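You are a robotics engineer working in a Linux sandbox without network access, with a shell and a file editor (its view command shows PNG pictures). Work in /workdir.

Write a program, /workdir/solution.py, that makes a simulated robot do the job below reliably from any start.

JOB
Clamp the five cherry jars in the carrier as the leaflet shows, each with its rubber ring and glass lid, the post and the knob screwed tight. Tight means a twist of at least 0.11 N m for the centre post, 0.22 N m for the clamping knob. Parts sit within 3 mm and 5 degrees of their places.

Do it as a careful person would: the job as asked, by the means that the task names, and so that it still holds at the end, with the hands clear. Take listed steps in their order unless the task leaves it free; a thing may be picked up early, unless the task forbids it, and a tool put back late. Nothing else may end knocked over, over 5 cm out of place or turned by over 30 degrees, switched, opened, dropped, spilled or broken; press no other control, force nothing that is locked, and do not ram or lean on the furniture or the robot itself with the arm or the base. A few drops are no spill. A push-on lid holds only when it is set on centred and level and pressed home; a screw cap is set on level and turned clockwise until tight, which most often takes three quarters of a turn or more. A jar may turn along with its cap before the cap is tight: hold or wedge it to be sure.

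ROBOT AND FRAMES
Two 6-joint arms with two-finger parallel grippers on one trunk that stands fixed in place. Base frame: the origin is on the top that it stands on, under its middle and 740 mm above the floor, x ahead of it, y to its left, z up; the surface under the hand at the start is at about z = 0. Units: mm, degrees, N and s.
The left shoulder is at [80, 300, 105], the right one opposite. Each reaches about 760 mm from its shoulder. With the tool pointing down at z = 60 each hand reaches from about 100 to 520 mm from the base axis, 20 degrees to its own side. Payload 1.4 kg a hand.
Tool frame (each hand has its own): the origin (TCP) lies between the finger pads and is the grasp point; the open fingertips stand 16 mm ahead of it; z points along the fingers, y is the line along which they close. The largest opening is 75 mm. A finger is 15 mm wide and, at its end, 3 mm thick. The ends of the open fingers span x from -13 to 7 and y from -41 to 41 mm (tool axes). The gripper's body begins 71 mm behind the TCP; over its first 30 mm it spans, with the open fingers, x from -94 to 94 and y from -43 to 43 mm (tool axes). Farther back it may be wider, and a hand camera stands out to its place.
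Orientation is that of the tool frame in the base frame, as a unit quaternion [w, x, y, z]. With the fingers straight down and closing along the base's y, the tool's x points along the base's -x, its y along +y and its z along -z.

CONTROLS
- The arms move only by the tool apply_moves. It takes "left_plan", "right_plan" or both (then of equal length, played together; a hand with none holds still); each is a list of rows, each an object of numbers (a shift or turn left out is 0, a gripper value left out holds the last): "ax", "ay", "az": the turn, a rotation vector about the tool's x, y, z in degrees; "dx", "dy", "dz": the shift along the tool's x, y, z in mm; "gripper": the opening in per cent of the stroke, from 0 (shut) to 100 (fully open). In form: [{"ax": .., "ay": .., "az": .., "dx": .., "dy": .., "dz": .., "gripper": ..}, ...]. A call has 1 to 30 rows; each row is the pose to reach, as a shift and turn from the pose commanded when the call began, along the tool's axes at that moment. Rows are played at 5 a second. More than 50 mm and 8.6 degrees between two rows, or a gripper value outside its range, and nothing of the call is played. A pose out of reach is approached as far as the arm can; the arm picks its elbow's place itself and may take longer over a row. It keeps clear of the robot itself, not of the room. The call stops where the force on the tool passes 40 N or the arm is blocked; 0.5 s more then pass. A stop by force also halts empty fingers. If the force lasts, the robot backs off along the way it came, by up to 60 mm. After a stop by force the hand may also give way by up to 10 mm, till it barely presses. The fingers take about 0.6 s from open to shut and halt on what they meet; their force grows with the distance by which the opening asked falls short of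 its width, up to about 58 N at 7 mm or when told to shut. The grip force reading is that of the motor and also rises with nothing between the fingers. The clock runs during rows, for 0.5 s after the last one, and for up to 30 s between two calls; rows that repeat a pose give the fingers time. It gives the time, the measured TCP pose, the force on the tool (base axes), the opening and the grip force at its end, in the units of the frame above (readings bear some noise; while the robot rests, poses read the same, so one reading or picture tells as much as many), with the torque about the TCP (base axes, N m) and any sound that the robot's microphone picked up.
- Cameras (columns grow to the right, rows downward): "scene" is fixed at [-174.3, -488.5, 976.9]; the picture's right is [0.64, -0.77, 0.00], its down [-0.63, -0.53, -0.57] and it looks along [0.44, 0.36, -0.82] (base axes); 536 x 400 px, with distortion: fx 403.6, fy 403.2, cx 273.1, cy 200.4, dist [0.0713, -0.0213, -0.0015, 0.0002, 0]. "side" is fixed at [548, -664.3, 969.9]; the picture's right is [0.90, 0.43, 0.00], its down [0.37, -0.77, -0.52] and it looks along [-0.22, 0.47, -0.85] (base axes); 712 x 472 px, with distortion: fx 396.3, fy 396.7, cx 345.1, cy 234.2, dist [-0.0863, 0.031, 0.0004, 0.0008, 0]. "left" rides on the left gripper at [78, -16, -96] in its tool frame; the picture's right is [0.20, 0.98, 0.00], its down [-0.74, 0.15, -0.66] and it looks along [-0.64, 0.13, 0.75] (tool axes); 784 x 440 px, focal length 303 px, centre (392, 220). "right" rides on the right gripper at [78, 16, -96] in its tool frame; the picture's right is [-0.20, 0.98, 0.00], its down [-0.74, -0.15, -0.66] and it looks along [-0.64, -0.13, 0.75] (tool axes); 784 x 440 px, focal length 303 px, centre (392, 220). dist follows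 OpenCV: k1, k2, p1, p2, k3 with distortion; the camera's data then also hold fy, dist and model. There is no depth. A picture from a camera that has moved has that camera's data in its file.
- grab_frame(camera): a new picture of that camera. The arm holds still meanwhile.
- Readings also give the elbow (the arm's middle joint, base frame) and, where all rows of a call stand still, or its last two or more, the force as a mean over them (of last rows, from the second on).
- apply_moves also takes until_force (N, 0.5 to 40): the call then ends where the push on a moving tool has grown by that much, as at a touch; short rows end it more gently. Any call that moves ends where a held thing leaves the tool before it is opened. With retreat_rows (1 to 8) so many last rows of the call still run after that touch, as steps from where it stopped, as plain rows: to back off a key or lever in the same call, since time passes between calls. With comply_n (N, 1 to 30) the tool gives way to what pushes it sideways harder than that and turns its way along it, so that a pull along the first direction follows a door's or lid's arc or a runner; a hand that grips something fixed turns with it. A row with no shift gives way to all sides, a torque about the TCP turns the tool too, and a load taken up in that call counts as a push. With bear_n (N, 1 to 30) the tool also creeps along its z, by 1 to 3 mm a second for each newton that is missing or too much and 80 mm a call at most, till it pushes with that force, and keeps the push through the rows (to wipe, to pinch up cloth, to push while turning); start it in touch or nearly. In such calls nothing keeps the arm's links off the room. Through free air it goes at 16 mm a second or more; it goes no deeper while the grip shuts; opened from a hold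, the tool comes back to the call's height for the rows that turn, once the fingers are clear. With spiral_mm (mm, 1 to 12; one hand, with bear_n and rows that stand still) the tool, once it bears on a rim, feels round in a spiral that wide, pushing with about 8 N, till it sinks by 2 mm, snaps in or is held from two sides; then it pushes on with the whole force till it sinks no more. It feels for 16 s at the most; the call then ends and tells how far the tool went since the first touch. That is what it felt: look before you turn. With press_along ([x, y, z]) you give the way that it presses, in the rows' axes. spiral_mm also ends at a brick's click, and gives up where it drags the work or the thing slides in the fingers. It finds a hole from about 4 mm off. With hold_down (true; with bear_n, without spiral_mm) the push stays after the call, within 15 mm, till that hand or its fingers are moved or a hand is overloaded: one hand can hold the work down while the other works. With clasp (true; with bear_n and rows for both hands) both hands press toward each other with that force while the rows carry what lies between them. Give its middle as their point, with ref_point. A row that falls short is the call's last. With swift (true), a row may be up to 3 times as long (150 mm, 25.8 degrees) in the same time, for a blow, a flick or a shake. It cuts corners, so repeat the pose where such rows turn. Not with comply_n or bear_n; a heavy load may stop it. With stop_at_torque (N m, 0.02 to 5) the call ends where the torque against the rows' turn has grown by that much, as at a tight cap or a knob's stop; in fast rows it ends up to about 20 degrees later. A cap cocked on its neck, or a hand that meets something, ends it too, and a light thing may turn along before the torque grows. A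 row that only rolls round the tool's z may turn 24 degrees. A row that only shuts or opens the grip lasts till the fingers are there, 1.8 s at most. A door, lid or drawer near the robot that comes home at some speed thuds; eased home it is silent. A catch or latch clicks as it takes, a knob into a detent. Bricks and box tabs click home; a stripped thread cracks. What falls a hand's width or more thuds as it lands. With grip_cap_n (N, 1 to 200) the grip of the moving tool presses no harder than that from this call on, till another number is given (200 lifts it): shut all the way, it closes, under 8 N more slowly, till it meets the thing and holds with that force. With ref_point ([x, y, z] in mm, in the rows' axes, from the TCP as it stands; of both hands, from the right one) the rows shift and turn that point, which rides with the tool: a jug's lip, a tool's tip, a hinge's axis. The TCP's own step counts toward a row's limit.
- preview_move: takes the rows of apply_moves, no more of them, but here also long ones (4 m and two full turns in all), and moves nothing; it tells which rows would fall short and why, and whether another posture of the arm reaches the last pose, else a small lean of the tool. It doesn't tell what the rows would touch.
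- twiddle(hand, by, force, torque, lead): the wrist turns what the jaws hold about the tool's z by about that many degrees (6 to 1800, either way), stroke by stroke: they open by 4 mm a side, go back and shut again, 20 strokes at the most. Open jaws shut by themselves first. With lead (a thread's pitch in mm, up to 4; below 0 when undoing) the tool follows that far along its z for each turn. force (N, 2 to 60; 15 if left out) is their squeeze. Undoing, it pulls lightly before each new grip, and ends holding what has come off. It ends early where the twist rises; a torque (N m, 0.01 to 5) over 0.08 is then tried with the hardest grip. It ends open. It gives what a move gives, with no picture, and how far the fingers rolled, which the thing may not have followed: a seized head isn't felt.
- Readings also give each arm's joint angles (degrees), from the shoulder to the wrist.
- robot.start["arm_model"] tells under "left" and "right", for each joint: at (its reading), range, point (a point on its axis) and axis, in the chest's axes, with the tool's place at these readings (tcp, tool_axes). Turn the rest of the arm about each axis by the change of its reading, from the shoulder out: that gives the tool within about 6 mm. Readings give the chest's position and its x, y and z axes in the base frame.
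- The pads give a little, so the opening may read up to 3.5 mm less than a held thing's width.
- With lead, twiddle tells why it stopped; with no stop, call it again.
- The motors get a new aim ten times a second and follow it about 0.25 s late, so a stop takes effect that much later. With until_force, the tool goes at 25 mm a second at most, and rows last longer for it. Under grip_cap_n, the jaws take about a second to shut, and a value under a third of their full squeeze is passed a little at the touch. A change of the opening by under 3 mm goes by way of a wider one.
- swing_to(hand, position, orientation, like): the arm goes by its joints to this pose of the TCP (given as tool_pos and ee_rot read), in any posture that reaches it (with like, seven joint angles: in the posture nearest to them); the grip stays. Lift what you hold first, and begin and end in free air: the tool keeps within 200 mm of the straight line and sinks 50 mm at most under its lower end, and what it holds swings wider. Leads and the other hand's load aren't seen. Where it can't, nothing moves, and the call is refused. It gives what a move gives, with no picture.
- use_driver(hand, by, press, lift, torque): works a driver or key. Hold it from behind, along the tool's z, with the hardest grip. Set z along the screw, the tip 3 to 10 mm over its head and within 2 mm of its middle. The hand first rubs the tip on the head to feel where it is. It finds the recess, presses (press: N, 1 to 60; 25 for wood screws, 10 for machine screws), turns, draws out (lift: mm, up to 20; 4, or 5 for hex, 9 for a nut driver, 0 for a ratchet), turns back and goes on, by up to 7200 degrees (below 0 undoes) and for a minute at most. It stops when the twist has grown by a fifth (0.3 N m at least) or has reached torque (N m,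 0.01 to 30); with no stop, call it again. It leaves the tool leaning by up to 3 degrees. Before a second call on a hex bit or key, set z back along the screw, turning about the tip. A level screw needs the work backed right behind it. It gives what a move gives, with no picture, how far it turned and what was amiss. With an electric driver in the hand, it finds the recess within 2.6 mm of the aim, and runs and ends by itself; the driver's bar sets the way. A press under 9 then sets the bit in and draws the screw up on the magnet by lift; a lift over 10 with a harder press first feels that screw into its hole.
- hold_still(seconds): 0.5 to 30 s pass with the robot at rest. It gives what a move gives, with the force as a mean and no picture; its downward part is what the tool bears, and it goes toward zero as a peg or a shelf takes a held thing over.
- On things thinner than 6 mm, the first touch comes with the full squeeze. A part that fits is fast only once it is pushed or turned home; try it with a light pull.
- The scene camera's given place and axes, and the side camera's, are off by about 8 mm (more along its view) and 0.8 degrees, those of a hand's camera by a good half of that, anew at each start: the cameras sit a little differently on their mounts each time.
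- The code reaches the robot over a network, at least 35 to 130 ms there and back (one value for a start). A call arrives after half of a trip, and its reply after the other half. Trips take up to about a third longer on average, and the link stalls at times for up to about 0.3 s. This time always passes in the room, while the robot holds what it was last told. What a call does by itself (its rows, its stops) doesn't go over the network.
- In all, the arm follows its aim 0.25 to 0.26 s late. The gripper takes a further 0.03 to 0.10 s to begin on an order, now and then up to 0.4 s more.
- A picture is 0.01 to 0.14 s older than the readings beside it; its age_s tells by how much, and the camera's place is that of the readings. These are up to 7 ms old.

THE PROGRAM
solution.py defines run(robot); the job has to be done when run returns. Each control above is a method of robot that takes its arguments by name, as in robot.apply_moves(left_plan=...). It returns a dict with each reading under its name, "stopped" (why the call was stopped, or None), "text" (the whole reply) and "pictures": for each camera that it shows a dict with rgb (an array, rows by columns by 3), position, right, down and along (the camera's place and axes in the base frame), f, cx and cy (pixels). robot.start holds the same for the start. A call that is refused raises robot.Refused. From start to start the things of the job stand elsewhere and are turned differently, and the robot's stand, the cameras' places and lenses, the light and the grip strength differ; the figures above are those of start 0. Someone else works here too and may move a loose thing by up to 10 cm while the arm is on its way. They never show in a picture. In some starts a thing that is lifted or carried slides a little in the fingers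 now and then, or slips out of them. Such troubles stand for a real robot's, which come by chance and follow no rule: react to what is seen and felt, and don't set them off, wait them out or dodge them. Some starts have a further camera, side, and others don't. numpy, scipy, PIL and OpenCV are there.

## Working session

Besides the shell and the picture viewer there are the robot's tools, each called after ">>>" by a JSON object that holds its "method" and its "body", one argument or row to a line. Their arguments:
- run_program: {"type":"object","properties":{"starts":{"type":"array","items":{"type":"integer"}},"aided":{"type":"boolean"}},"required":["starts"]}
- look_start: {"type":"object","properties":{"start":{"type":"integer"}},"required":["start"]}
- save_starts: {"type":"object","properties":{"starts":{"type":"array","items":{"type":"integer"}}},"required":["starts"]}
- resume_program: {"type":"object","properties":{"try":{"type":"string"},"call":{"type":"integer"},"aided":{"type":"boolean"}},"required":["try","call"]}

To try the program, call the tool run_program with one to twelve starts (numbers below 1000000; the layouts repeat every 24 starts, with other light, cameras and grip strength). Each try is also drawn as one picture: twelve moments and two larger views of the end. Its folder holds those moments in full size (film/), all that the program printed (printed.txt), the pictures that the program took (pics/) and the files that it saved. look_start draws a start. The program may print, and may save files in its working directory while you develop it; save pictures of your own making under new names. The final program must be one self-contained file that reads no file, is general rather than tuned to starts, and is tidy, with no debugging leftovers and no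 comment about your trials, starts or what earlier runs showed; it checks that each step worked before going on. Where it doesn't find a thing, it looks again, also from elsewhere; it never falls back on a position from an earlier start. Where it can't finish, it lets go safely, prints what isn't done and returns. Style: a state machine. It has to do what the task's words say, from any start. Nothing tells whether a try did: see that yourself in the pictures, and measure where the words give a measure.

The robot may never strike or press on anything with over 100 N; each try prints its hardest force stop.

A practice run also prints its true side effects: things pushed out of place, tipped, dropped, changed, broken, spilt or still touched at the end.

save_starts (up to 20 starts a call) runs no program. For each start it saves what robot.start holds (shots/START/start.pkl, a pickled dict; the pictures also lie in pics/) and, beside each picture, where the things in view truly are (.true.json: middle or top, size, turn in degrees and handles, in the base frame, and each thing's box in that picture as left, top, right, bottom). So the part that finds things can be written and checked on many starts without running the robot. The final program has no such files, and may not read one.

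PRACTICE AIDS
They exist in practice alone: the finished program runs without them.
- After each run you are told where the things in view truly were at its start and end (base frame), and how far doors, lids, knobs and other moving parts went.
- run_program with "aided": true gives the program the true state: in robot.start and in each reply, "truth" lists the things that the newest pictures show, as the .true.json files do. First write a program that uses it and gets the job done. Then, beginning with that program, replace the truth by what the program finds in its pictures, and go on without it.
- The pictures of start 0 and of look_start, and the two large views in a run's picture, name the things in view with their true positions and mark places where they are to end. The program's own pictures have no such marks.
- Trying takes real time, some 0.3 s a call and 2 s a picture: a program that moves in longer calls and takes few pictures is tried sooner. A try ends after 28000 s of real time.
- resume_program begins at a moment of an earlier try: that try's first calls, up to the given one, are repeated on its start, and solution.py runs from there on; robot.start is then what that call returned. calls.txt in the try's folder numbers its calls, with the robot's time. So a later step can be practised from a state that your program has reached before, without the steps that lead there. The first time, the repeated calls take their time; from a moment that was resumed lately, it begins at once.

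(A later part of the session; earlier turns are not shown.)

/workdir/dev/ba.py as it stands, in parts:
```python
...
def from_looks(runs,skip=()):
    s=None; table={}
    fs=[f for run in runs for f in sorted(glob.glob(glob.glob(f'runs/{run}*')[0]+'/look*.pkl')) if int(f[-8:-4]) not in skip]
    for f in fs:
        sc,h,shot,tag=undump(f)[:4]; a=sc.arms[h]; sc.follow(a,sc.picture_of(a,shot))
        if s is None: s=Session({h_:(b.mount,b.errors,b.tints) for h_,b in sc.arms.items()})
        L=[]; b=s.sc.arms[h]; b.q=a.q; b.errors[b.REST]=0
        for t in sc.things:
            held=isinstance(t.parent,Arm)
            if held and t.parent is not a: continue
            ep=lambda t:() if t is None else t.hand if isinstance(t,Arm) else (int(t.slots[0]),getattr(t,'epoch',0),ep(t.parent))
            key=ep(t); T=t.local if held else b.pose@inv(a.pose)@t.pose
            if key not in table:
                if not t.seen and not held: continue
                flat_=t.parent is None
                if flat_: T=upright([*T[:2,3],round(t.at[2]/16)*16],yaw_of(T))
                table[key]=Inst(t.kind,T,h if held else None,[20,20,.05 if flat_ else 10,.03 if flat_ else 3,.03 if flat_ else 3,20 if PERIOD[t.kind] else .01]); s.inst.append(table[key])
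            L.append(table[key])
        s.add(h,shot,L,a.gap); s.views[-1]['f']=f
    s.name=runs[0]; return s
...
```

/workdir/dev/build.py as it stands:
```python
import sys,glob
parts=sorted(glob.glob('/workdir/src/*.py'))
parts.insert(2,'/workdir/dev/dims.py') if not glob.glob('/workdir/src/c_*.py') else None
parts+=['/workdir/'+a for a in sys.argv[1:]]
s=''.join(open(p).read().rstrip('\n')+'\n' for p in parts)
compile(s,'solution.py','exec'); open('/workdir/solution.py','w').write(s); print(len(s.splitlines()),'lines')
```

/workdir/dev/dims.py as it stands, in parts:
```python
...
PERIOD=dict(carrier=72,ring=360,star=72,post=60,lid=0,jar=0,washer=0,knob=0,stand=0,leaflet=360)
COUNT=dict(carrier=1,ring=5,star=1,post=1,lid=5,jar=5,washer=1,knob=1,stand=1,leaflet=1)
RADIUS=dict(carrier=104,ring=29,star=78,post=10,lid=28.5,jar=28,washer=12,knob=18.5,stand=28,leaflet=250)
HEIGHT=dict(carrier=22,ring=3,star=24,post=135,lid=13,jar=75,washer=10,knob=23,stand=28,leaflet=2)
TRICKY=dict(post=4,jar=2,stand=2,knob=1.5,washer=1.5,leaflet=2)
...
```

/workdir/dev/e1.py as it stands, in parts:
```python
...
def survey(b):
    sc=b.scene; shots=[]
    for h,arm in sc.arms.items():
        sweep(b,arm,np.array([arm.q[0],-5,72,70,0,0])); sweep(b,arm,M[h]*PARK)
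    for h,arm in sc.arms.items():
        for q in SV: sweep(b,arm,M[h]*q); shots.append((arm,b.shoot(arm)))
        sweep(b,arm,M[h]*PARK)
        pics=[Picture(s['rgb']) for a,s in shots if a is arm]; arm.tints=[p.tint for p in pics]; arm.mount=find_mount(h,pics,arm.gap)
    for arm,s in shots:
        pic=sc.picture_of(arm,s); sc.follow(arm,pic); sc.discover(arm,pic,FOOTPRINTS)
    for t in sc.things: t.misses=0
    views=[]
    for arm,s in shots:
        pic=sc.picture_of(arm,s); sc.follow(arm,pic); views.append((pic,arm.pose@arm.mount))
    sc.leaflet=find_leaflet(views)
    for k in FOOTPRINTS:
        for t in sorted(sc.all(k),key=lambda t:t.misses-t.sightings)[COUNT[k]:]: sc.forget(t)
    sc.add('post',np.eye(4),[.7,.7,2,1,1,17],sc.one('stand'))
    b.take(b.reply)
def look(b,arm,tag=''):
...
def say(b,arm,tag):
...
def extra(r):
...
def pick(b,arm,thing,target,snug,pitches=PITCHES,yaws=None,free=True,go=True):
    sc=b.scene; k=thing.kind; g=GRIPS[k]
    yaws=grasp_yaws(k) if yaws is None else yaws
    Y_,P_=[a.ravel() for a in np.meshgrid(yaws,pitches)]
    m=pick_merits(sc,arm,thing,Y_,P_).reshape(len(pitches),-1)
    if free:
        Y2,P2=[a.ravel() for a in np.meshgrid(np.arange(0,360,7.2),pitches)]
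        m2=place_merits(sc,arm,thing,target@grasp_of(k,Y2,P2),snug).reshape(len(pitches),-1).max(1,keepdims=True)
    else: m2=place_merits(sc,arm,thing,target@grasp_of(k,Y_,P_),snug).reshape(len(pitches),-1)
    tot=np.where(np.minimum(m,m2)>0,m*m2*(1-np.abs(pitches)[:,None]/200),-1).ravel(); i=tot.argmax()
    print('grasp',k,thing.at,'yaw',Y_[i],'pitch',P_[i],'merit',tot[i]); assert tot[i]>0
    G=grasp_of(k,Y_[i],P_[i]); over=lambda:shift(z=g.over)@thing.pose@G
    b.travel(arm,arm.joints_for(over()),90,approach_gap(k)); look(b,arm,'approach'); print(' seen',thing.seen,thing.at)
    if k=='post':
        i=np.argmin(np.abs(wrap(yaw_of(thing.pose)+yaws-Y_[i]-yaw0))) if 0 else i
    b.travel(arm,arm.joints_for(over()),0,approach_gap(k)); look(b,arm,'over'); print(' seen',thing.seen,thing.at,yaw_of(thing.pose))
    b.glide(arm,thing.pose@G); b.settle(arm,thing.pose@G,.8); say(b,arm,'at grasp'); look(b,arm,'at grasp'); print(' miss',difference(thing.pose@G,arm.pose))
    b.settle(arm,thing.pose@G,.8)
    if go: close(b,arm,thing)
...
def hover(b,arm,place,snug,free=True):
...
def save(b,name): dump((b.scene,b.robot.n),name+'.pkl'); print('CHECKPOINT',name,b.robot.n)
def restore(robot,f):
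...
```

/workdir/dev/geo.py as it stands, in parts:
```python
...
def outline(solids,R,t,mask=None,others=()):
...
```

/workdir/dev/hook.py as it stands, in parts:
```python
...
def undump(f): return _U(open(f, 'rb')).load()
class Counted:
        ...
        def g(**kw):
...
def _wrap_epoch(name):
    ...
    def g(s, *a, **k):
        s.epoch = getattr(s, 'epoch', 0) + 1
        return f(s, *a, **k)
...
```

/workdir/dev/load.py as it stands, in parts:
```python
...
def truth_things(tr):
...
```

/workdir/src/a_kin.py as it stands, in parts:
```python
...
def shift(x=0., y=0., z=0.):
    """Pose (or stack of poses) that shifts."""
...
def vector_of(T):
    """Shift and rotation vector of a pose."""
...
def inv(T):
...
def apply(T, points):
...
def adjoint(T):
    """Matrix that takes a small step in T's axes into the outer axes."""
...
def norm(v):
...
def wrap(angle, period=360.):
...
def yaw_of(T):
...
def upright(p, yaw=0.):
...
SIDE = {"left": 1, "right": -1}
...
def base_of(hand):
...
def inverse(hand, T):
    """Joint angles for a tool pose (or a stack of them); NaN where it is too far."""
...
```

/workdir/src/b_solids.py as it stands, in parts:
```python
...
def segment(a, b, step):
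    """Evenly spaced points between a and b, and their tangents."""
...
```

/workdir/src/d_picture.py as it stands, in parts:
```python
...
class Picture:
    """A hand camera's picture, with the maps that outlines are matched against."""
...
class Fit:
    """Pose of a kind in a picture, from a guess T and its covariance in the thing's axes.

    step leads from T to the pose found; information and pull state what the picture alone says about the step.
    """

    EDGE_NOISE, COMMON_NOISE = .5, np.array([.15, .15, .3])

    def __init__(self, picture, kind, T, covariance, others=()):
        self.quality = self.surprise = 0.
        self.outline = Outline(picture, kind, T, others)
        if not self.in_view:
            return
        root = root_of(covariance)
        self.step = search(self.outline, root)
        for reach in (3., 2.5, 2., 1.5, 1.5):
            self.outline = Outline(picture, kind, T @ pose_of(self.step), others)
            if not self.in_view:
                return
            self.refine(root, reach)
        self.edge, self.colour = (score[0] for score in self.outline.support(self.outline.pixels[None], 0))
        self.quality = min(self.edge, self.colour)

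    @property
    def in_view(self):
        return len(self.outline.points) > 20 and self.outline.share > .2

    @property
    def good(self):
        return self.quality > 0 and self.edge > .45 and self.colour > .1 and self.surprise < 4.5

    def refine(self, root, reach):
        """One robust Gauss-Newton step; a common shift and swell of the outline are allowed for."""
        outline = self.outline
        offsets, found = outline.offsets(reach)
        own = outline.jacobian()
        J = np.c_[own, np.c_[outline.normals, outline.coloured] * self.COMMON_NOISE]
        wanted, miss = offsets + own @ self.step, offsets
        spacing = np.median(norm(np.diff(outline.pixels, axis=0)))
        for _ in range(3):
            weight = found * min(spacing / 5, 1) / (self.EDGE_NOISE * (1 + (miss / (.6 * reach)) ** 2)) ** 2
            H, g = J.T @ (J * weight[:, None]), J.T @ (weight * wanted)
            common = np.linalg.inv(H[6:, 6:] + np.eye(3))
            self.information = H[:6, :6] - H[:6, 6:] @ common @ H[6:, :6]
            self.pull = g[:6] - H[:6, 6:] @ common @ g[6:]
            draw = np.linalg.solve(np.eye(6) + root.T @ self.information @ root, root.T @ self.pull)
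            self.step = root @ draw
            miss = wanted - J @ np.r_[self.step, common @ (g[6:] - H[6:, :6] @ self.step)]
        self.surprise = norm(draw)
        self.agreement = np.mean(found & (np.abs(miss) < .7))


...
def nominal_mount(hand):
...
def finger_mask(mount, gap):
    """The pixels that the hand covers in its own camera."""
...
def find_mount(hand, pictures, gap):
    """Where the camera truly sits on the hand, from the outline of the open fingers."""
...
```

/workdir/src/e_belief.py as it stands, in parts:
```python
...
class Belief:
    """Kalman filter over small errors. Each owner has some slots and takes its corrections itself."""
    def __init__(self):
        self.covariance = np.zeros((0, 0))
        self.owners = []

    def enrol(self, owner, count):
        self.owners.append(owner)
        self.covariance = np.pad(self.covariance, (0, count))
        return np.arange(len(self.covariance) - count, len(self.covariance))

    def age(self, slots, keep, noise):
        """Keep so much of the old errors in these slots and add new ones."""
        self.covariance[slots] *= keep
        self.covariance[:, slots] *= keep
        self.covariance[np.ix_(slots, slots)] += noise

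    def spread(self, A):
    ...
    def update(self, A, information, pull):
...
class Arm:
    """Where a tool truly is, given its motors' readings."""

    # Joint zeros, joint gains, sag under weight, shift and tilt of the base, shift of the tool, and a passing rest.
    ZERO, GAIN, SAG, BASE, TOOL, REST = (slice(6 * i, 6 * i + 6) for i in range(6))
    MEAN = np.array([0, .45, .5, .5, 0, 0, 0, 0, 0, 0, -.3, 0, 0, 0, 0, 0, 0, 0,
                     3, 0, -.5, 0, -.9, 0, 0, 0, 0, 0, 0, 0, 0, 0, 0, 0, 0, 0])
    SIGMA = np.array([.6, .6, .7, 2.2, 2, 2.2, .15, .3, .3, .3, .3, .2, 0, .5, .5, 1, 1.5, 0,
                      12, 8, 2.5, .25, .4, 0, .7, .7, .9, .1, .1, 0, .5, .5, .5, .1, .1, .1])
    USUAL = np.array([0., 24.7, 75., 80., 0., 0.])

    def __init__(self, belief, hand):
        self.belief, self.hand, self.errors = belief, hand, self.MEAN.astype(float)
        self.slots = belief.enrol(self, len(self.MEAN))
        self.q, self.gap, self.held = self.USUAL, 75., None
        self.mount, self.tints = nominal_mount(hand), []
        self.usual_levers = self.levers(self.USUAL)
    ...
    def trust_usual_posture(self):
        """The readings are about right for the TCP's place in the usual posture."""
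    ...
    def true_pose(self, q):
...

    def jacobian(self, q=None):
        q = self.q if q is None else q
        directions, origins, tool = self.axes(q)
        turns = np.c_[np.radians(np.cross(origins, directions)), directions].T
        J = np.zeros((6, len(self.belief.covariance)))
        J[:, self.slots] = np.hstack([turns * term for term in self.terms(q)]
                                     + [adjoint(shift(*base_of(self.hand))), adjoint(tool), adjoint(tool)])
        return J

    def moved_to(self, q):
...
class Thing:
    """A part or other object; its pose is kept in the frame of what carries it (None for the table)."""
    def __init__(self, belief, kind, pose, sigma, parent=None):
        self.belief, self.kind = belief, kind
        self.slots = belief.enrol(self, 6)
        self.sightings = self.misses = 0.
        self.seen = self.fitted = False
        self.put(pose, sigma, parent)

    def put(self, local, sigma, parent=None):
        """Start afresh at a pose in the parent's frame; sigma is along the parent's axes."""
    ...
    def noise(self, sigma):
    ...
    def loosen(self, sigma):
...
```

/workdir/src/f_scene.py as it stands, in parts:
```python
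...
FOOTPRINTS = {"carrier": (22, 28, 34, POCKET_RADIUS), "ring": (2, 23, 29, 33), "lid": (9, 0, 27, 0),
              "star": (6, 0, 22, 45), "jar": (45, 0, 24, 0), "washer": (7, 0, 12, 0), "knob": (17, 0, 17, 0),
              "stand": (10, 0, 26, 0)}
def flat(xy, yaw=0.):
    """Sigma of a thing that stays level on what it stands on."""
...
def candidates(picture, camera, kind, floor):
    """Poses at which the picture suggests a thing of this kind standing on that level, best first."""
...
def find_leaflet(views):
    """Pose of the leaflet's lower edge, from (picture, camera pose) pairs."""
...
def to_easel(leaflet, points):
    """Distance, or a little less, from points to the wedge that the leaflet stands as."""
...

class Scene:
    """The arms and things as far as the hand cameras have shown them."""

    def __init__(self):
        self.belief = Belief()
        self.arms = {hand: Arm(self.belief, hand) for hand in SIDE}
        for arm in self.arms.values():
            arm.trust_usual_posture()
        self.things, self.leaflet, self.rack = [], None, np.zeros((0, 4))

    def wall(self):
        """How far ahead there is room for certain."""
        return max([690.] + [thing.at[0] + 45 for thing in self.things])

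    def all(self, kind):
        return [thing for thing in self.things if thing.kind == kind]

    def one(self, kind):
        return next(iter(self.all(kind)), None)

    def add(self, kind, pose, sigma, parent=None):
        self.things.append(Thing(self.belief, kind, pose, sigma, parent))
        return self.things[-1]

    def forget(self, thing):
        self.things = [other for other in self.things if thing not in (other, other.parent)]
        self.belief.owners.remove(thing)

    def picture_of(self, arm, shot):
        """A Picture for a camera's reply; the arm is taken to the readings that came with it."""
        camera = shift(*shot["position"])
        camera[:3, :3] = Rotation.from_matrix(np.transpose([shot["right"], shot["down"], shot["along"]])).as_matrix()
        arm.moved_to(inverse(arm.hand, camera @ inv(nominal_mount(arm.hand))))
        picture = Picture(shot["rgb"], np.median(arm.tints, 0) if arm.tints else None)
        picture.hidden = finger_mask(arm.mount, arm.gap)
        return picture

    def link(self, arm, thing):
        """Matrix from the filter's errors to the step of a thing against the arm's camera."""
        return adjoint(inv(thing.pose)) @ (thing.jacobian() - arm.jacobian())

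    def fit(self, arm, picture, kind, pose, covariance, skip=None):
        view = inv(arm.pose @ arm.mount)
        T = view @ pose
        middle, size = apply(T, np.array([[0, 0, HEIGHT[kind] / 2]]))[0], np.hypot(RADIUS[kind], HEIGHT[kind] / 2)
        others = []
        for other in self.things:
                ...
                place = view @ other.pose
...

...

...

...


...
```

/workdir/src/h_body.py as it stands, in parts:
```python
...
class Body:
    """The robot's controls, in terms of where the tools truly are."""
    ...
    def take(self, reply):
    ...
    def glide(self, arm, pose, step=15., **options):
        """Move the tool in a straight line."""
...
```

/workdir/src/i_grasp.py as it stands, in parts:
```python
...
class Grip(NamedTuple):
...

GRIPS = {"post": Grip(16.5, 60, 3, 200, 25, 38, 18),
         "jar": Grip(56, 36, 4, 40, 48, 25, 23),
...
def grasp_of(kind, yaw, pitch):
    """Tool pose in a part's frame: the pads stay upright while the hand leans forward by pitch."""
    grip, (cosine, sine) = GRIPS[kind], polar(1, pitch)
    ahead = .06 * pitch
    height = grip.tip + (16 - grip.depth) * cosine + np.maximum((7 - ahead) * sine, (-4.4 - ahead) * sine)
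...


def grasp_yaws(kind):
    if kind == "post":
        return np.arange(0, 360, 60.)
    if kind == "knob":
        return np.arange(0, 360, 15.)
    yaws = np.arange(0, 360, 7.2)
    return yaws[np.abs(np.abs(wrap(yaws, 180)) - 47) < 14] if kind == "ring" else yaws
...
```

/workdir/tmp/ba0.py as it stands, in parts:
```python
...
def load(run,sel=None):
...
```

```bash
cd /workdir && python - <<'E'
p='/workdir/src/f_scene.py'; s=open(p).read()
a=s.index('class Scene:')
s=s[:a]+'''class Scene:
    """The arms and things as far as the hand cameras have shown them."""

    def __init__(self):
        self.belief = Belief()
        self.arms = {hand: Arm(self.belief, hand) for hand in SIDE}
        for arm in self.arms.values():
            arm.trust_usual_posture()
        self.things, self.leaflet, self.rack = [], None, np.zeros((0, 4))

    def all(self, kind):
        return [thing for thing in self.things if thing.kind == kind]

    def one(self, kind):
        return next(iter(self.all(kind)), None)

    def wall(self):
        """How far ahead there is room for certain."""
        return max([690.] + [thing.at[0] + 45 for thing in self.things])

    def add(self, kind, pose, sigma, parent=None):
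        self.things.append(Thing(self.belief, kind, pose, sigma, parent))
        return self.things[-1]

    def forget(self, thing):
        for child in [other for other in self.things if other.parent is thing]:
            self.forget(child)
        self.things.remove(thing)
        self.belief.dismiss(thing)

    def picture_of(self, arm, shot):
        """A Picture for a camera's reply; the arm is taken to the readings that came with it."""
        camera = shift(*shot["position"])
        camera[:3, :3] = Rotation.from_matrix(np.transpose([shot["right"], shot["down"], shot["along"]])).as_matrix()
        arm.moved_to(inverse(arm.hand, camera @ inv(nominal_mount(arm.hand))))
        picture = Picture(shot["rgb"], np.median(arm.tints, 0) if arm.tints else None)
        picture.hidden = finger_mask(arm.mount, arm.gap)
        return picture

    def link(self, arm, thing):
        """Matrix from the filter's errors to the step of a thing against the arm's camera."""
        return adjoint(inv(thing.pose)) @ (thing.jacobian() - arm.jacobian())

    def fit(self, arm, picture, kind, pose, covariance, skip=None):
        view = inv(arm.camera)
        T = view @ pose
        middle, size = apply(T, np.array([[0, 0, HEIGHT[kind] / 2]]))[0], np.hypot(RADIUS[kind], HEIGHT[kind] / 2)
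        others = []
        for other in self.things:
            if other is not skip and other.credit > .5:
                place = view @ other.pose
                centre = apply(place, np.array([[0, 0, HEIGHT[other.kind] / 2]]))[0]
                reach = np.hypot(RADIUS[other.kind], HEIGHT[other.kind] / 2)
                along = np.clip(centre @ middle / (middle @ middle), 0, 1)
                if norm(centre - along * middle) < reach + size * along:
                    others.append((other.kind, place))
        return Fit(picture, kind, T, covariance, others)

    def accept(self, arm, thing, fit):
        self.belief.update(self.link(arm, thing), fit.information, fit.pull)
        thing.credit = min(max(thing.credit, 0) + 2 * fit.quality * fit.outline.share, 4)
        thing.seen = True

    def measure(self, arm, picture, thing, doubt=None):
        """Fit a thing where it is expected, or within doubt (a sigma) of there; a good fit corrects the belief."""
        covariance = self.belief.spread(self.link(arm, thing)) + (0 if doubt is None else thing.noise(doubt))
        fit = self.fit(arm, picture, thing.kind, thing.pose, covariance, thing)
        if fit.good:
            if doubt is not None:
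                thing.loosen(doubt)
            self.accept(arm, thing, fit)
        return fit

    def follow(self, arm, picture):
        """Measure all known things in the picture, the ones that show best first."""
        places = {thing: (inv(arm.camera) @ thing.pose)[:3, 3] for thing in self.things}
        for thing in sorted(self.things, key=lambda thing: (norm(places[thing]) - RADIUS[thing.kind]) * TRICKY.get(thing.kind, 1)):
            thing.seen = False
            if shows_well(arm.camera, thing.at) or norm(places[thing]) < 200:
                fit = self.measure(arm, picture, thing)
                if fit.absent:
                    thing.credit = min(thing.credit, 2) - 200 / max(norm(places[thing]), 200)

    def sight(self, arm, picture, kind):
        """Guess and fit for each thing of a kind that stands loose in the picture and was not seen there yet."""
        for floor in (RACK_HEIGHT, 0.)[kind != "ring":1 + (self.leaflet is not None or kind != "ring")]:
            for pose in candidates(picture, arm.camera, kind, floor):
                taken = any(thing.seen and overlap(kind, pose, thing) for thing in self.things)
                if not taken and self.possible(arm, pose[:3, 3]):
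                    doubt = np.add(flat(7 if kind == "jar" else 4, 4 * bool(PERIOD[kind])), [0, 0, 4, 1, 1, 0])
                    stale = next((thing for thing in self.all(kind) if overlap(kind, pose, thing)), None)
                    fit = self.fit(arm, picture, kind, pose, np.diag(doubt ** 2), stale)
                    if fit.good and fit.outline.share > .5:
                        yield pose, fit

    def discover(self, arm, picture, kinds):
        """Add the things of these kinds that the picture shows and that are not known yet."""
        for kind in kinds:
            for pose, fit in self.sight(arm, picture, kind):
                self.accept(arm, self.add(kind, pose, unplaced(kind)), fit)

    def possible(self, arm, point):
        """Whether a place is within reach, in good view, and clear of the robot's feet and the leaflet."""
        reach = min(norm((point - base_of(hand))[:2]) for hand in SIDE)
        ray = np.linspace(arm.camera[:3, 3], point, 30)
        return (70 < reach < 720 and norm(point[:2]) > 65 and shows_well(arm.camera, point)
                and (self.leaflet is None or to_easel(self.leaflet, ray).min() > 0))

    def prune(self, spare=0):
        """Forget the loose things that are least borne out where they overlap others or are too many."""
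        kept = []
        for thing in sorted(self.things, key=lambda thing: (thing.parent is None, -thing.credit)):
            many = sum(other.kind == thing.kind for other in kept) >= COUNT[thing.kind] + spare * (thing.credit > 0)
            clash = any(overlap(thing.kind, thing.pose, other) for other in kept if other.parent is None)
            if thing.parent is None and (many or clash):
                self.forget(thing)
            else:
                kept.append(thing)

    def survey(self, shots):
        """Build the scene from (arm, camera reply) pairs: find the things, then measure them all afresh."""
        start = self.belief.covariance.copy()
        for arm in self.arms.values():
            pictures = [Picture(shot["rgb"]) for owner, shot in shots if owner is arm]
            arm.tints, arm.mount = [picture.tint for picture in pictures], find_mount(arm.hand, pictures, arm.gap)
        views = []
        for arm, shot in shots:
            picture = self.picture_of(arm, shot)
            self.follow(arm, picture)
            self.discover(arm, picture, FOOTPRINTS)
            self.prune(spare=3)
            views.append((picture, arm, arm.q))
        self.leaflet = find_leaflet([(picture, arm.true_pose(q) @ arm.mount) for picture, arm, q in views])
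        for thing in [thing for thing in self.things if to_easel(self.leaflet, thing.at[None])[0] < -10]:
            self.forget(thing)
        self.prune(spare=1)
        self.belief.covariance = np.pad(start / 2, (0, len(self.belief.covariance) - len(start)))
        for thing in self.things:
            thing.put(thing.local, flat(8, 3 * bool(PERIOD[thing.kind])))
            thing.credit = min(thing.credit, .6)
        for picture, arm, q in views:
            arm.moved_to(q)
            self.follow(arm, picture)
        self.prune()
        rings = np.array(sorted((ring.at for ring in self.all("ring")), key=lambda at: at[1]))
        if len(rings) > 1:
            along = (rings[-1] - rings[0]) / norm(rings[-1] - rings[0])
            self.rack = np.array([[*at[:2], 17, RACK_HEIGHT]
                                  for at in segment(rings[0] - 30 * along, rings[-1] + 30 * along, 10)[0]])


def unplaced(kind):
    return np.add(flat(50, 30 * bool(PERIOD[kind])), [0, 0, .1, .05, .05, 0])


def shows_well(camera, point):
    """Whether a place is near enough, and seen steeply enough, to be measured."""
    ray = point - camera[:3, 3]
    return norm(ray) < 540 and -ray[2] > .3 * norm(ray) and ray @ camera[:3, 2] > 0


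def overlap(kind, pose, thing):
    """Whether a thing of this kind at this pose would stand in another one's place."""
    radii = [min(RADIUS[k], 30) if k == "star" else RADIUS[k] for k in (kind, thing.kind)]
    return norm((pose[:3, 3] - thing.at)[:2]) < .8 * sum(radii) and thing.at[2] < 40
'''
open(p,'w').write(s)
p='/workdir/src/e_belief.py'; s=open(p).read()
s=s.replace('''        self.owners = []

    def enrol(self, owner, count):
        self.owners.append(owner)
        self.covariance = np.pad(self.covariance, (0, count))
        return np.arange(len(self.covariance) - count, len(self.covariance))
''','''        self.owners = []

    def enrol(self, owner, count):
        self.owners.append(owner)
        self.covariance = np.pad(self.covariance, (0, count))
        return np.arange(len(self.covariance) - count, len(self.covariance))

    def dismiss(self, owner):
        self.owners.remove(owner)
        self.covariance = np.delete(np.delete(self.covariance, owner.slots, 0), owner.slots, 1)
        for other in self.owners:
            other.slots = other.slots - len(owner.slots) * (other.slots[0] > owner.slots[0])
''')
s=s.replace('''        self.sightings = self.misses = 0.
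        self.seen = self.fitted = False
''','''        self.credit, self.seen = 0., False
''')
s=s.replace('''    def jacobian(self, q=None):''','''    @property
    def camera(self):
        return self.pose @ self.mount

    def jacobian(self, q=None):''')
open(p,'w').write(s)
p='/workdir/src/d_picture.py'; s=open(p).read()
s=s.replace('''    EDGE_NOISE, COMMON_NOISE = .5, np.array([.15, .15, .3])
''','''    EDGE_NOISE, COMMON_NOISE = .5, np.array([.2, .2, .3])
''')
s=s.replace('''        self.quality = self.surprise = 0.
''','''        self.edge = self.colour = self.quality = self.surprise = self.agreement = 0.
''')
s=s.replace('''        return self.quality > 0 and self.edge > .45 and self.colour > .1 and self.surprise < 4.5
''','''        return self.edge > .45 and self.colour > .1 and self.agreement > .3 and self.surprise < 4.5

    @property
    def absent(self):
        return self.outline.share > .6 and len(self.outline.points) > 20 and min(self.edge / .4, self.colour / .07) < 1
''')
s=s.replace('''        J = np.c_[own, np.c_[outline.normals, outline.coloured] * self.COMMON_NOISE]
''','''        vague = VAGUE.get(outline.kind, 1)
        J = np.c_[own, np.c_[outline.normals, outline.coloured] * self.COMMON_NOISE * vague]
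''').replace("weight = found * min(spacing / 5, 1) / (self.EDGE_NOISE * (1","weight = found * min(spacing / 5, 1) / (vague * self.EDGE_NOISE * (1")
open(p,'w').write(s)
p='/workdir/dev/dims.py'; s=open(p).read()
s+="VAGUE=dict(jar=3,stand=2,lid=1.5,post=1.5,knob=1.5,star=1.3)\n"
open(p,'w').write(s)
p='/workdir/dev/hook.py'; s=open(p).read()
s=s.replace("s.epoch = getattr(s, 'epoch', 0) + 1","s.epoch = getattr(s, 'epoch', 0) + 1; s.uid = getattr(s, 'uid', None) or time.time_ns()")
open(p,'w').write(s)
E
sed -i 's/(int(t.slots\[0\]),getattr/(getattr(t,"uid",int(t.slots[0])),getattr/' dev/ba.py
cat > tmp/m1.py <<'E'
exec(open('dev/load.py').read())
ORDER=[1,2,3,4,5,6,7,8,10,11,12,13,14,15,16,17,0,9]
def survey(run):
    V,tr=pickle.load(open(run+'/survey.pkl','rb')); sc=Scene()
    for a in sc.arms.values(): a.gap=74.9
    sc.survey([(sc.arms[V[i]['hand']],V[i]['pic']) for i in ORDER]); return sc,V,truth_things(tr)
if __name__=='__main__':
  for run in sorted(glob.glob('runs/009_*'))[int(sys.argv[1])::2]:
    t0=time.time(); sc,V,OB=survey(run); print(run[-2:],round(time.time()-t0),end='s')
    for k in FOOTPRINTS:
        L=sorted(sc.all(k),key=lambda t:-t.credit); tr=[T for kk,T in OB if kk==k]
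        print('',k,' '.join((f"{min(norm((t.at-T[:3,3])[:2]) for T in tr):.0f}" if tr else f"({t.at[0]:.0f},{t.at[1]:.0f})")+(f"[{t.credit:.1f}]" if t.credit<3 else '') for t in L),end=';')
    print()
E
(timeout 400 python tmp/m1.py 0 > tmp/o0.txt & timeout 400 python tmp/m1.py 1 > tmp/o1.txt; wait); cat tmp/o0.txt tmp/o1.txt
```

```text
24 13s carrier 2; ring 2 1 2 1 1; lid 2 2 2 3 3[2.5]; star (470,-344); jar 1 1[3.0] 1[2.0] 0[1.8] 1[1.5]; washer (352,-287); knob (502,-216); stand (416,-493);
28 12s carrier 2; ring 3 3 3 3 3; lid 2 3 1 1 2; star (594,-233)[2.8]; jar 3[2.8] 2[2.5] 3[2.1] 3[1.4]; washer (417,-157); knob (472,-81); stand (472,-462);
30 14s carrier 1; ring 1 1 1 2 2; lid 1 1 0 0 1; star (463,-16); jar 0 1 1 1[1.7] 2[1.6]; washer (501,147); knob (421,195); stand (525,-162)[2.9];
37 13s carrier 3; ring 2 2 2 2 2; lid 3 3 3 3[2.0] 2[1.7]; star (460,-580); jar 2 4 3[2.9] 3[2.9] 3[2.4]; washer (381,-468); knob (419,-337); stand (468,-717);
40 14s carrier 4; ring 3 3 3 3 3; lid 5 4 5 4 5; star (438,-230); jar 3 3[2.9] 4[2.4] 3[1.6] 5[1.3]; washer (468,-104); knob (246,-117); stand (509,-404);
44 16s carrier 2; ring 2 2 2 2 1; lid 1 1 2 2 2; star (466,-124); jar 2 1 2 2[3.0] 1[2.1]; washer (411,12); knob (353,-61); stand (380,-292);
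27 14s carrier 2; ring 2 2 1 1 1; lid 2 1 1 0 1; star (465,-371); jar 1 1 1 1[2.3] 1[1.8]; washer (437,-69); knob (491,-63); stand (405,-504);
29 13s carrier 2; ring 2 2 2 2 2; lid 2 2 3 2 2; star (467,-325); jar 1[2.5] 2[2.4] 2[2.2] 1[1.4] 2[1.3]; washer (87,-81); knob (430,-201); stand (428,-464);
33 13s carrier 3; ring 2 1 1 0 1; lid 4 4 5 5 5; star (515,-224); jar 0 2[2.9] 2[2.7] 4[2.4] 3[2.1]; washer (407,-313); knob (374,-114); stand (430,-396);
38 14s carrier 1; ring 1 1 1 1 1; lid 1 1 1[2.6] 2[2.5] 3[2.0]; star (474,-621); jar 0 1 2 0[2.2] 5[1.9]; washer (221,-604); knob (304,-501); stand (427,-806)[1.3];
42 16s carrier 2; ring 1 1 1 1 1; lid 1 2 2 3 3; star (468,-433); jar 2 2[2.8] 2[2.6] 2[2.5] 1[2.5]; washer (237,-532); knob (360,-136); stand (400,-592);
46 16s carrier 1; ring 1 1 1 1 0; lid 1 0 1 1 1[2.8]; star 5; jar 0 0[2.3] 1[1.4] 1[1.4] 99[1.2]; washer (517,46); knob (490,-67); stand (411,-402);
```

```bash
cd /workdir && python - <<'E'
p='/workdir/dev/e1.py'; s=open(p).read()
a=s.index("        pics=[Picture"); b=s.index("    b.take(b.reply)")
s=s[:a]+'''    sc.survey([shots[i] for i in [1,2,3,4,5,6,7,8,10,11,12,13,14,15,16,17,0,9]])
    sc.add('post',shift(z=7),[.7,.7,.5,1,1,17],sc.one('stand')).credit=1
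'''+s[b:]
s=s.replace('''    if k=='post':
        i=np.argmin(np.abs(wrap(yaw_of(thing.pose)+yaws-Y_[i]-yaw0))) if 0 else i
''','')
s=s.replace("G=grasp_of(k,Y_[i],P_[i]); over=lambda:shift(z=g.over)@thing.pose@G","y0=yaw_of(thing.pose); at=lambda:upright(thing.at,y0 if k=='post' else yaw_of(thing.pose))@grasp_of(k,Y_[i],P_[i]); over=lambda:shift(z=g.over)@at()")
s=s.replace("thing.pose@G","at()")
open(p,'w').write(s)
p='/workdir/src/i_grasp.py'; s=open(p).read()
s=s.replace('Grip(16.5, 60, 3, 200, 25, 38, 18)','Grip(20.2, 55, 3, 200, 25, 26, 11)').replace('''    if kind == "post":
        return np.arange(0, 360, 60.)
    if kind == "knob":
        return np.arange(0, 360, 15.)
''','').replace('ahead = .06 * pitch','ahead = .06 * pitch')
open(p,'w').write(s)
E
cat > dev/x.py <<'E'
@guard
def run(robot):
    global BODY
    BODY=b=Body(Counted(robot),Scene()); survey(b); sc=b.scene; save(b,'survey')
    arm=sc.arms['right']; post,car=sc.one('post'),sc.one('carrier')
    place=lambda:car.pose@shift(z=8)
    pick(b,arm,post,place(),[car],pitches=np.array([0.]))
    save(b,'post_held')
    goal=hover(b,arm,place,[car]); save(b,'post_hover')
    for h in (7,5,3,1,-1,-3):
        b.glide(arm,goal(h),6); say(b,arm,f'down {h}'); print('   rel',vector_of(inv(car.pose)@post.pose))
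    extra(b.reply); look(b,arm,'down'); print('   rel',vector_of(inv(car.pose)@post.pose)); save(b,'post_down')
    r=b.take(b.robot.twiddle(hand='right',by=720,force=20,torque=.2,lead=1.25)); say(b,arm,'twiddle'); extra(r)
    post.put(shift(z=9),[1,1,2,2,2,20],car); arm.held=None; car.loosen(flat(2,5)); look(b,arm,'twiddled'); print('   rel',post.seen,car.seen,vector_of(post.local),vector_of(car.pose))
E
python dev/build.py dev/hook.py dev/e1.py dev/x.py
```

```text
1425 lines
```

>>> {"method": "run_program", "body": {
  "starts": [0],
  "aided": true
}}

```text
start 0: the program ran to its end; ended at 184 s after 84 calls; force stops 0; side effects: none; picture: runs/011_start0/film.png
truly, at the start (base frame, mm): jar carrier middle [302.0, -48.0, 11.0], turned -80.0 degrees; cherry jar middle [366.0, 282.0, 38.0], turned 0.0 degrees; rubber ring middle [513.0, 394.0, 18.0], turned 176.0 degrees; glass lid middle [184.0, -499.0, 7.0], turned 73.0 degrees; cherry jar middle [248.0, 194.0, 38.0], turned 130.0 degrees; rubber ring middle [507.0, 314.0, 18.0], turned 176.0 degrees; glass lid middle [162.0, -372.0, 7.0], turned -24.0 degrees; cherry jar middle [692.0, 243.0, 38.0], turned -174.0 degrees; rubber ring middle [501.0, 234.0, 18.0], turned 176.0 degrees; glass lid middle [648.0, -426.0, 7.0], turned 36.0 degrees; cherry jar middle [180.0, 327.0, 38.0], turned -131.0 degrees; rubber ring middle [496.0, 154.0, 18.0], turned 176.0 degrees; glass lid middle [150.0, -226.0, 7.0], turned 71.0 degrees; cherry jar middle [196.0, 428.0, 38.0], turned 43.0 degrees; rubber ring middle [490.0, 75.0, 18.0], turned 176.0 degrees; glass lid middle [275.0, -353.0, 7.0], turned -73.0 degrees
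truly, at the end (base frame, mm): jar carrier middle [302.0, -48.0, 11.0], turned -80.0 degrees; cherry jar middle [366.0, 282.0, 38.0], turned 0.0 degrees; rubber ring middle [513.0, 394.0, 18.0], turned 176.0 degrees; glass lid middle [184.0, -499.0, 7.0], turned 73.0 degrees; cherry jar middle [248.0, 194.0, 38.0], turned 130.0 degrees; rubber ring middle [507.0, 314.0, 18.0], turned 176.0 degrees; glass lid middle [162.0, -372.0, 7.0], turned -24.0 degrees; cherry jar middle [692.0, 243.0, 38.0], turned -174.0 degrees; rubber ring middle [501.0, 234.0, 18.0], turned 176.0 degrees; glass lid middle [648.0, -426.0, 7.0], turned 36.0 degrees; cherry jar middle [180.0, 327.0, 38.0], turned -131.0 degrees; rubber ring middle [496.0, 154.0, 18.0], turned 176.0 degrees; glass lid middle [150.0, -226.0, 7.0], turned 71.0 degrees; cherry jar middle [196.0, 428.0, 38.0], turned 43.0 degrees; rubber ring middle [490.0, 75.0, 18.0], turned 176.0 degrees; glass lid middle [275.0, -353.0, 7.0], turned -73.0 degrees
CHECKPOINT survey 44
grasp post [ 415.08 -493.46    7.  ] yaw 79.2 pitch 0.0 merit 0.9739902260745891
 seen True [ 415.14 -493.13    6.98]
 seen True [ 415.08 -492.95    7.07] -12.978658156391406
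53 at grasp p [ 415.84 -492.49   78.22] F [0.4, -0.8, -0.2] T [-0.01, 0.0, 0.03] gap 43.9 0.0 
 miss [-0.67 -0.1  -0.01  0.06  0.1  -0.23]
55 shut p [ 416.02 -493.05   78.57] F [0.0, -0.6, 0.2] T [-0.05, -0.04, -0.02] gap 17.6 58.2 
56 lifted p [ 415.47 -491.66  101.36] F [0.3, -0.7, -3.2] T [-0.03, -0.02, -0.05] gap 17.6 58.1 
 held True [ 0.24  0.1   0.55 -0.16  0.09 -0.83]
CHECKPOINT post_held 57
place yaw 50.0 0.9952590268895917
 hover True [False] [-1.97 -3.25 -3.29 -0.59  0.13  0.12]
 hover True [False] [ 0.54  1.1  -1.01  0.1   0.23 -0.08]
 hover True [False] [ 0.94 -0.65  1.01  0.03  0.05  0.12]
CHECKPOINT post_hover 75
76 down 7 p [302.81 -48.36  87.23] F [-0.7, -0.5, -0.8] T [-0.02, 0.04, 0.05] gap 17.6 57.8 
   rel [-0.69  0.37 15.15  0.06  0.53 50.01]
77 down 5 p [302.7  -48.46  83.75] F [1.7, 4.0, 0.9] T [-0.31, 0.23, 0.0] gap 17.6 58.7 
   rel [-0.18  0.61 11.68  0.08 -0.06 50.13]
78 down 3 p [303.19 -49.05  83.65] F [3.0, 4.0, 3.6] T [-0.4, 0.28, 0.01] gap 17.6 58.2 
   rel [ 0.4   0.02 11.57  0.07 -0.23 50.  ]
79 down 1 p [303.01 -49.08  82.97] F [-1.6, -1.8, 3.6] T [-0.04, 0.05, 0.04] gap 17.6 58.3 
   rel [ 0.23  0.02 10.89  0.07 -0.23 49.89]
80 down -1 p [303.06 -49.3   82.31] F [0.0, 2.4, 14.5] T [-0.21, 0.42, -0.02] gap 17.6 58.0 
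   rel [ 0.45 -0.46 10.24 -0.2  -0.3  49.9 ]
81 down -3 p [302.93 -49.54  81.26] F [-3.1, 3.9, 22.6] T [-0.37, 0.42, -0.05] gap 17.6 58.0 
   rel [ 0.92 -0.67  9.2  -0.41 -0.78 50.16]
   TEXT: right joints allow a turn about the tool's z of: [220.0, -20.0]
   rel [-0.31 -0.67  9.48 -0.47 -0.7  50.26]
CHECKPOINT post_down 82
83 twiddle p [299.08 -47.62  79.59] F [0.5, 0.2, 0.2] T [0.0, -0.02, -0.02] gap 29.2 0.1 
   TEXT: fingers rolled: 720.0 | strokes: 5
   rel True True [ 0.28 -0.34  9.11 -0.37 -0.4  -7.53] [302.98 -48.91   0.15   0.11  -0.     9.88]
```

```bash
cd /workdir && timeout 200 python dev/show.py 011 54-84 1.3 "(230,0,540,400)"; cat > tmp/d1.py <<'E'
exec(open('dev/load.py').read())
for f in sorted(glob.glob('runs/011*/look*'))[4:]:
    sc,h,s,tag=undump(f); a=sc.arms[h]; p=sc.picture_of(a,s); fit=sc.measure(a,p,sc.one('carrier')); print(f[-8:],tag,round(fit.edge,2),round(fit.agreement,2),round(fit.surprise,1),fit.step,np.sqrt(np.diag(sc.belief.spread(sc.link(a,sc.one('carrier'))))))
E
python tmp/d1.py
```

```text
['0054', '0057', '0059', '0061', '0066', '0071', '0082', '0084']
0059.pkl near 0.7 0.76 4.8 [ 1.67  0.25  0.47 -0.48 -0.45  0.08] [0.88 0.85 0.72 0.15 0.14 0.14]
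0061.pkl hover 0.74 0.81 4.9 [-0.79 -0.8   0.54 -0.46 -0.33  0.1 ] [0.6  0.64 0.58 0.12 0.12 0.11]
0066.pkl hover 0.77 0.84 5.3 [ 0.35 -1.69  1.03 -0.38 -0.41 -0.17] [0.57 0.63 0.52 0.11 0.12 0.11]
0071.pkl hover 0.76 0.82 4.9 [ 0.36 -1.41  1.24 -0.37 -0.39 -0.12] [0.59 0.65 0.54 0.11 0.12 0.11]
0082.pkl down 0.76 0.8 6.6 [-0.33 -1.6  -2.13 -0.4  -0.06 -0.24] [0.56 0.57 0.5  0.11 0.12 0.11]
0084.pkl twiddled 0.85 0.88 1.5 [-2.18  1.34  0.28  0.01  0.11  0.36] [0.08 0.08 0.08 0.04 0.04 0.02]
```

View /workdir/tmp/a.png

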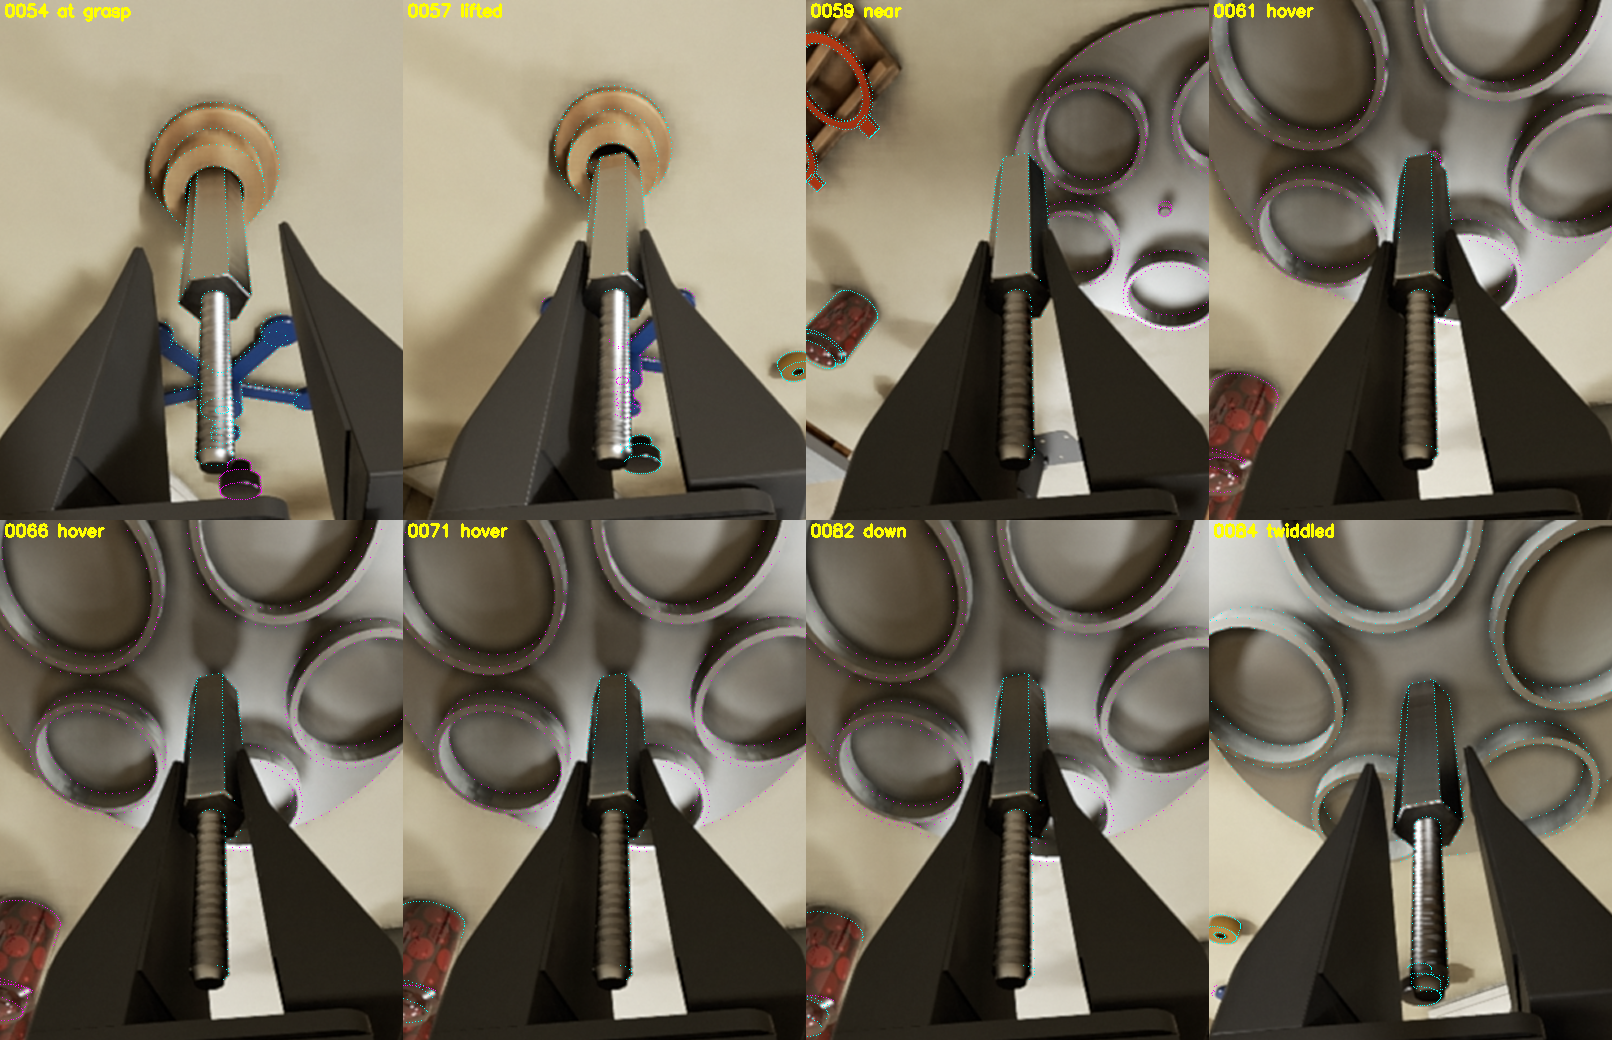

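```bash
cd /workdir && python - <<'E'
p='/workdir/src/e_belief.py'; s=open(p).read()
s=s.replace(".7, .7, .9, .1, .1, 0, .5, .5, .5, .1, .1, .1])",".7, .7, .9, .15, .15, .1, .7, .7, .7, .22, .22, .18])")
open(p,'w').write(s)
p='/workdir/src/d_picture.py'; s=open(p).read()
s=s.replace("self.agreement > .3 and self.surprise < 4.5","self.agreement > .3 and self.surprise < 10 * self.agreement")
open(p,'w').write(s)
E
cat > dev/x.py <<'E'
@guard
def run(robot):
    global BODY
    BODY=b=restore(robot,'011_start0/post_down.pkl'); sc=b.scene
    arm=sc.arms['right']; post,car=sc.one('post'),sc.one('carrier')
    for by in (720,360,360,360):
        r=b.take(b.robot.twiddle(hand='right',by=by,force=20,torque=.2,lead=1.25)); say(b,arm,'twiddle'); extra(r)
        post.put(shift(z=9),[1,1,2,2,2,20],car); arm.held=None; car.loosen(flat(2,5)); look(b,arm,'twiddled'); print('   rel',post.seen,car.seen,vector_of(post.local),vector_of(car.pose),r['time'])
    save(b,'post_done')
E
python dev/build.py dev/hook.py dev/e1.py dev/x.py
```

```text
1420 lines
```

>>> {"method": "resume_program", "body": {
  "try": "011_start0",
  "call": 82,
  "aided": true
}}

```text
start 0: the program ran to its end; ended at 263 s after 8 calls; force stops 0; side effects: none; picture: runs/012_start0/film.png
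truly, at the start (base frame, mm): jar carrier middle [302.0, -48.0, 11.0], turned -80.0 degrees; cherry jar middle [366.0, 282.0, 38.0], turned 0.0 degrees; rubber ring middle [513.0, 394.0, 18.0], turned 176.0 degrees; glass lid middle [184.0, -499.0, 7.0], turned 73.0 degrees; cherry jar middle [248.0, 194.0, 38.0], turned 130.0 degrees; rubber ring middle [507.0, 314.0, 18.0], turned 176.0 degrees; glass lid middle [162.0, -372.0, 7.0], turned -24.0 degrees; cherry jar middle [692.0, 243.0, 38.0], turned -174.0 degrees; rubber ring middle [501.0, 234.0, 18.0], turned 176.0 degrees; glass lid middle [648.0, -426.0, 7.0], turned 36.0 degrees; cherry jar middle [180.0, 327.0, 38.0], turned -131.0 degrees; rubber ring middle [496.0, 154.0, 18.0], turned 176.0 degrees; glass lid middle [150.0, -226.0, 7.0], turned 71.0 degrees; cherry jar middle [196.0, 428.0, 38.0], turned 43.0 degrees; rubber ring middle [490.0, 75.0, 18.0], turned 176.0 degrees; glass lid middle [275.0, -353.0, 7.0], turned -73.0 degrees
truly, at the end (base frame, mm): jar carrier middle [302.0, -48.0, 11.0], turned -80.0 degrees; cherry jar middle [366.0, 282.0, 38.0], turned 0.0 degrees; rubber ring middle [513.0, 394.0, 18.0], turned 176.0 degrees; glass lid middle [184.0, -499.0, 7.0], turned 73.0 degrees; cherry jar middle [248.0, 194.0, 38.0], turned 130.0 degrees; rubber ring middle [507.0, 314.0, 18.0], turned 176.0 degrees; glass lid middle [162.0, -372.0, 7.0], turned -24.0 degrees; cherry jar middle [692.0, 243.0, 38.0], turned -174.0 degrees; rubber ring middle [501.0, 234.0, 18.0], turned 176.0 degrees; glass lid middle [648.0, -426.0, 7.0], turned 36.0 degrees; cherry jar middle [180.0, 327.0, 38.0], turned -131.0 degrees; rubber ring middle [496.0, 154.0, 18.0], turned 176.0 degrees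; glass lid middle [150.0, -226.0, 7.0], turned 71.0 degrees; cherry jar middle [196.0, 428.0, 38.0], turned 43.0 degrees; rubber ring middle [490.0, 75.0, 18.0], turned 176.0 degrees; glass lid middle [275.0, -353.0, 7.0], turned -73.0 degrees
83 twiddle p [298.42 -47.86  79.16] F [-2.3, -2.2, -1.0] T [-0.03, -0.03, -0.01] gap 29.2 0.0 
   TEXT: fingers rolled: 720.0 | strokes: 5
   rel True True [ 0.32 -0.31  8.97 -0.35 -0.34 -7.15] [303.57 -49.36   0.15   0.11  -0.     9.76] 182.2
85 twiddle p [301.8  -49.33  78.28] F [-0.9, -0.3, -0.1] T [-0.04, -0.03, -0.01] gap 29.2 0.0 
   TEXT: fingers rolled: 360.0 | strokes: 3
   rel True True [ 0.06 -0.17  8.8  -0.55 -0.58 -7.53] [303.41 -49.48   0.15   0.11  -0.     9.76] 211.6
87 twiddle p [302.74 -48.7   81.35] F [1.9, 2.0, -0.2] T [0.03, 0.0, 0.02] gap 29.2 0.0 
   TEXT: fingers rolled: 360.0 | strokes: 4
   rel True True [ 0.12 -0.05  7.97  0.17 -0.85 -5.65] [303.06 -49.14   0.15   0.11  -0.     9.61] 249.4
89 twiddle p [303.41 -49.16  81.14] F [0.2, 0.4, -0.1] T [0.0, -0.01, 0.0] gap 29.5 0.0 the twist at the wrist rose to the torque asked for
   TEXT: fingers rolled: 0.0 | strokes: 2 | stopped: the twist at the wrist rose to the torque asked for
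   rel True True [ 0.32  0.03  7.21  0.08 -0.72 -9.71] [303.19 -49.3    0.15   0.11  -0.     9.63] 262.6
CHECKPOINT post_done 90
```

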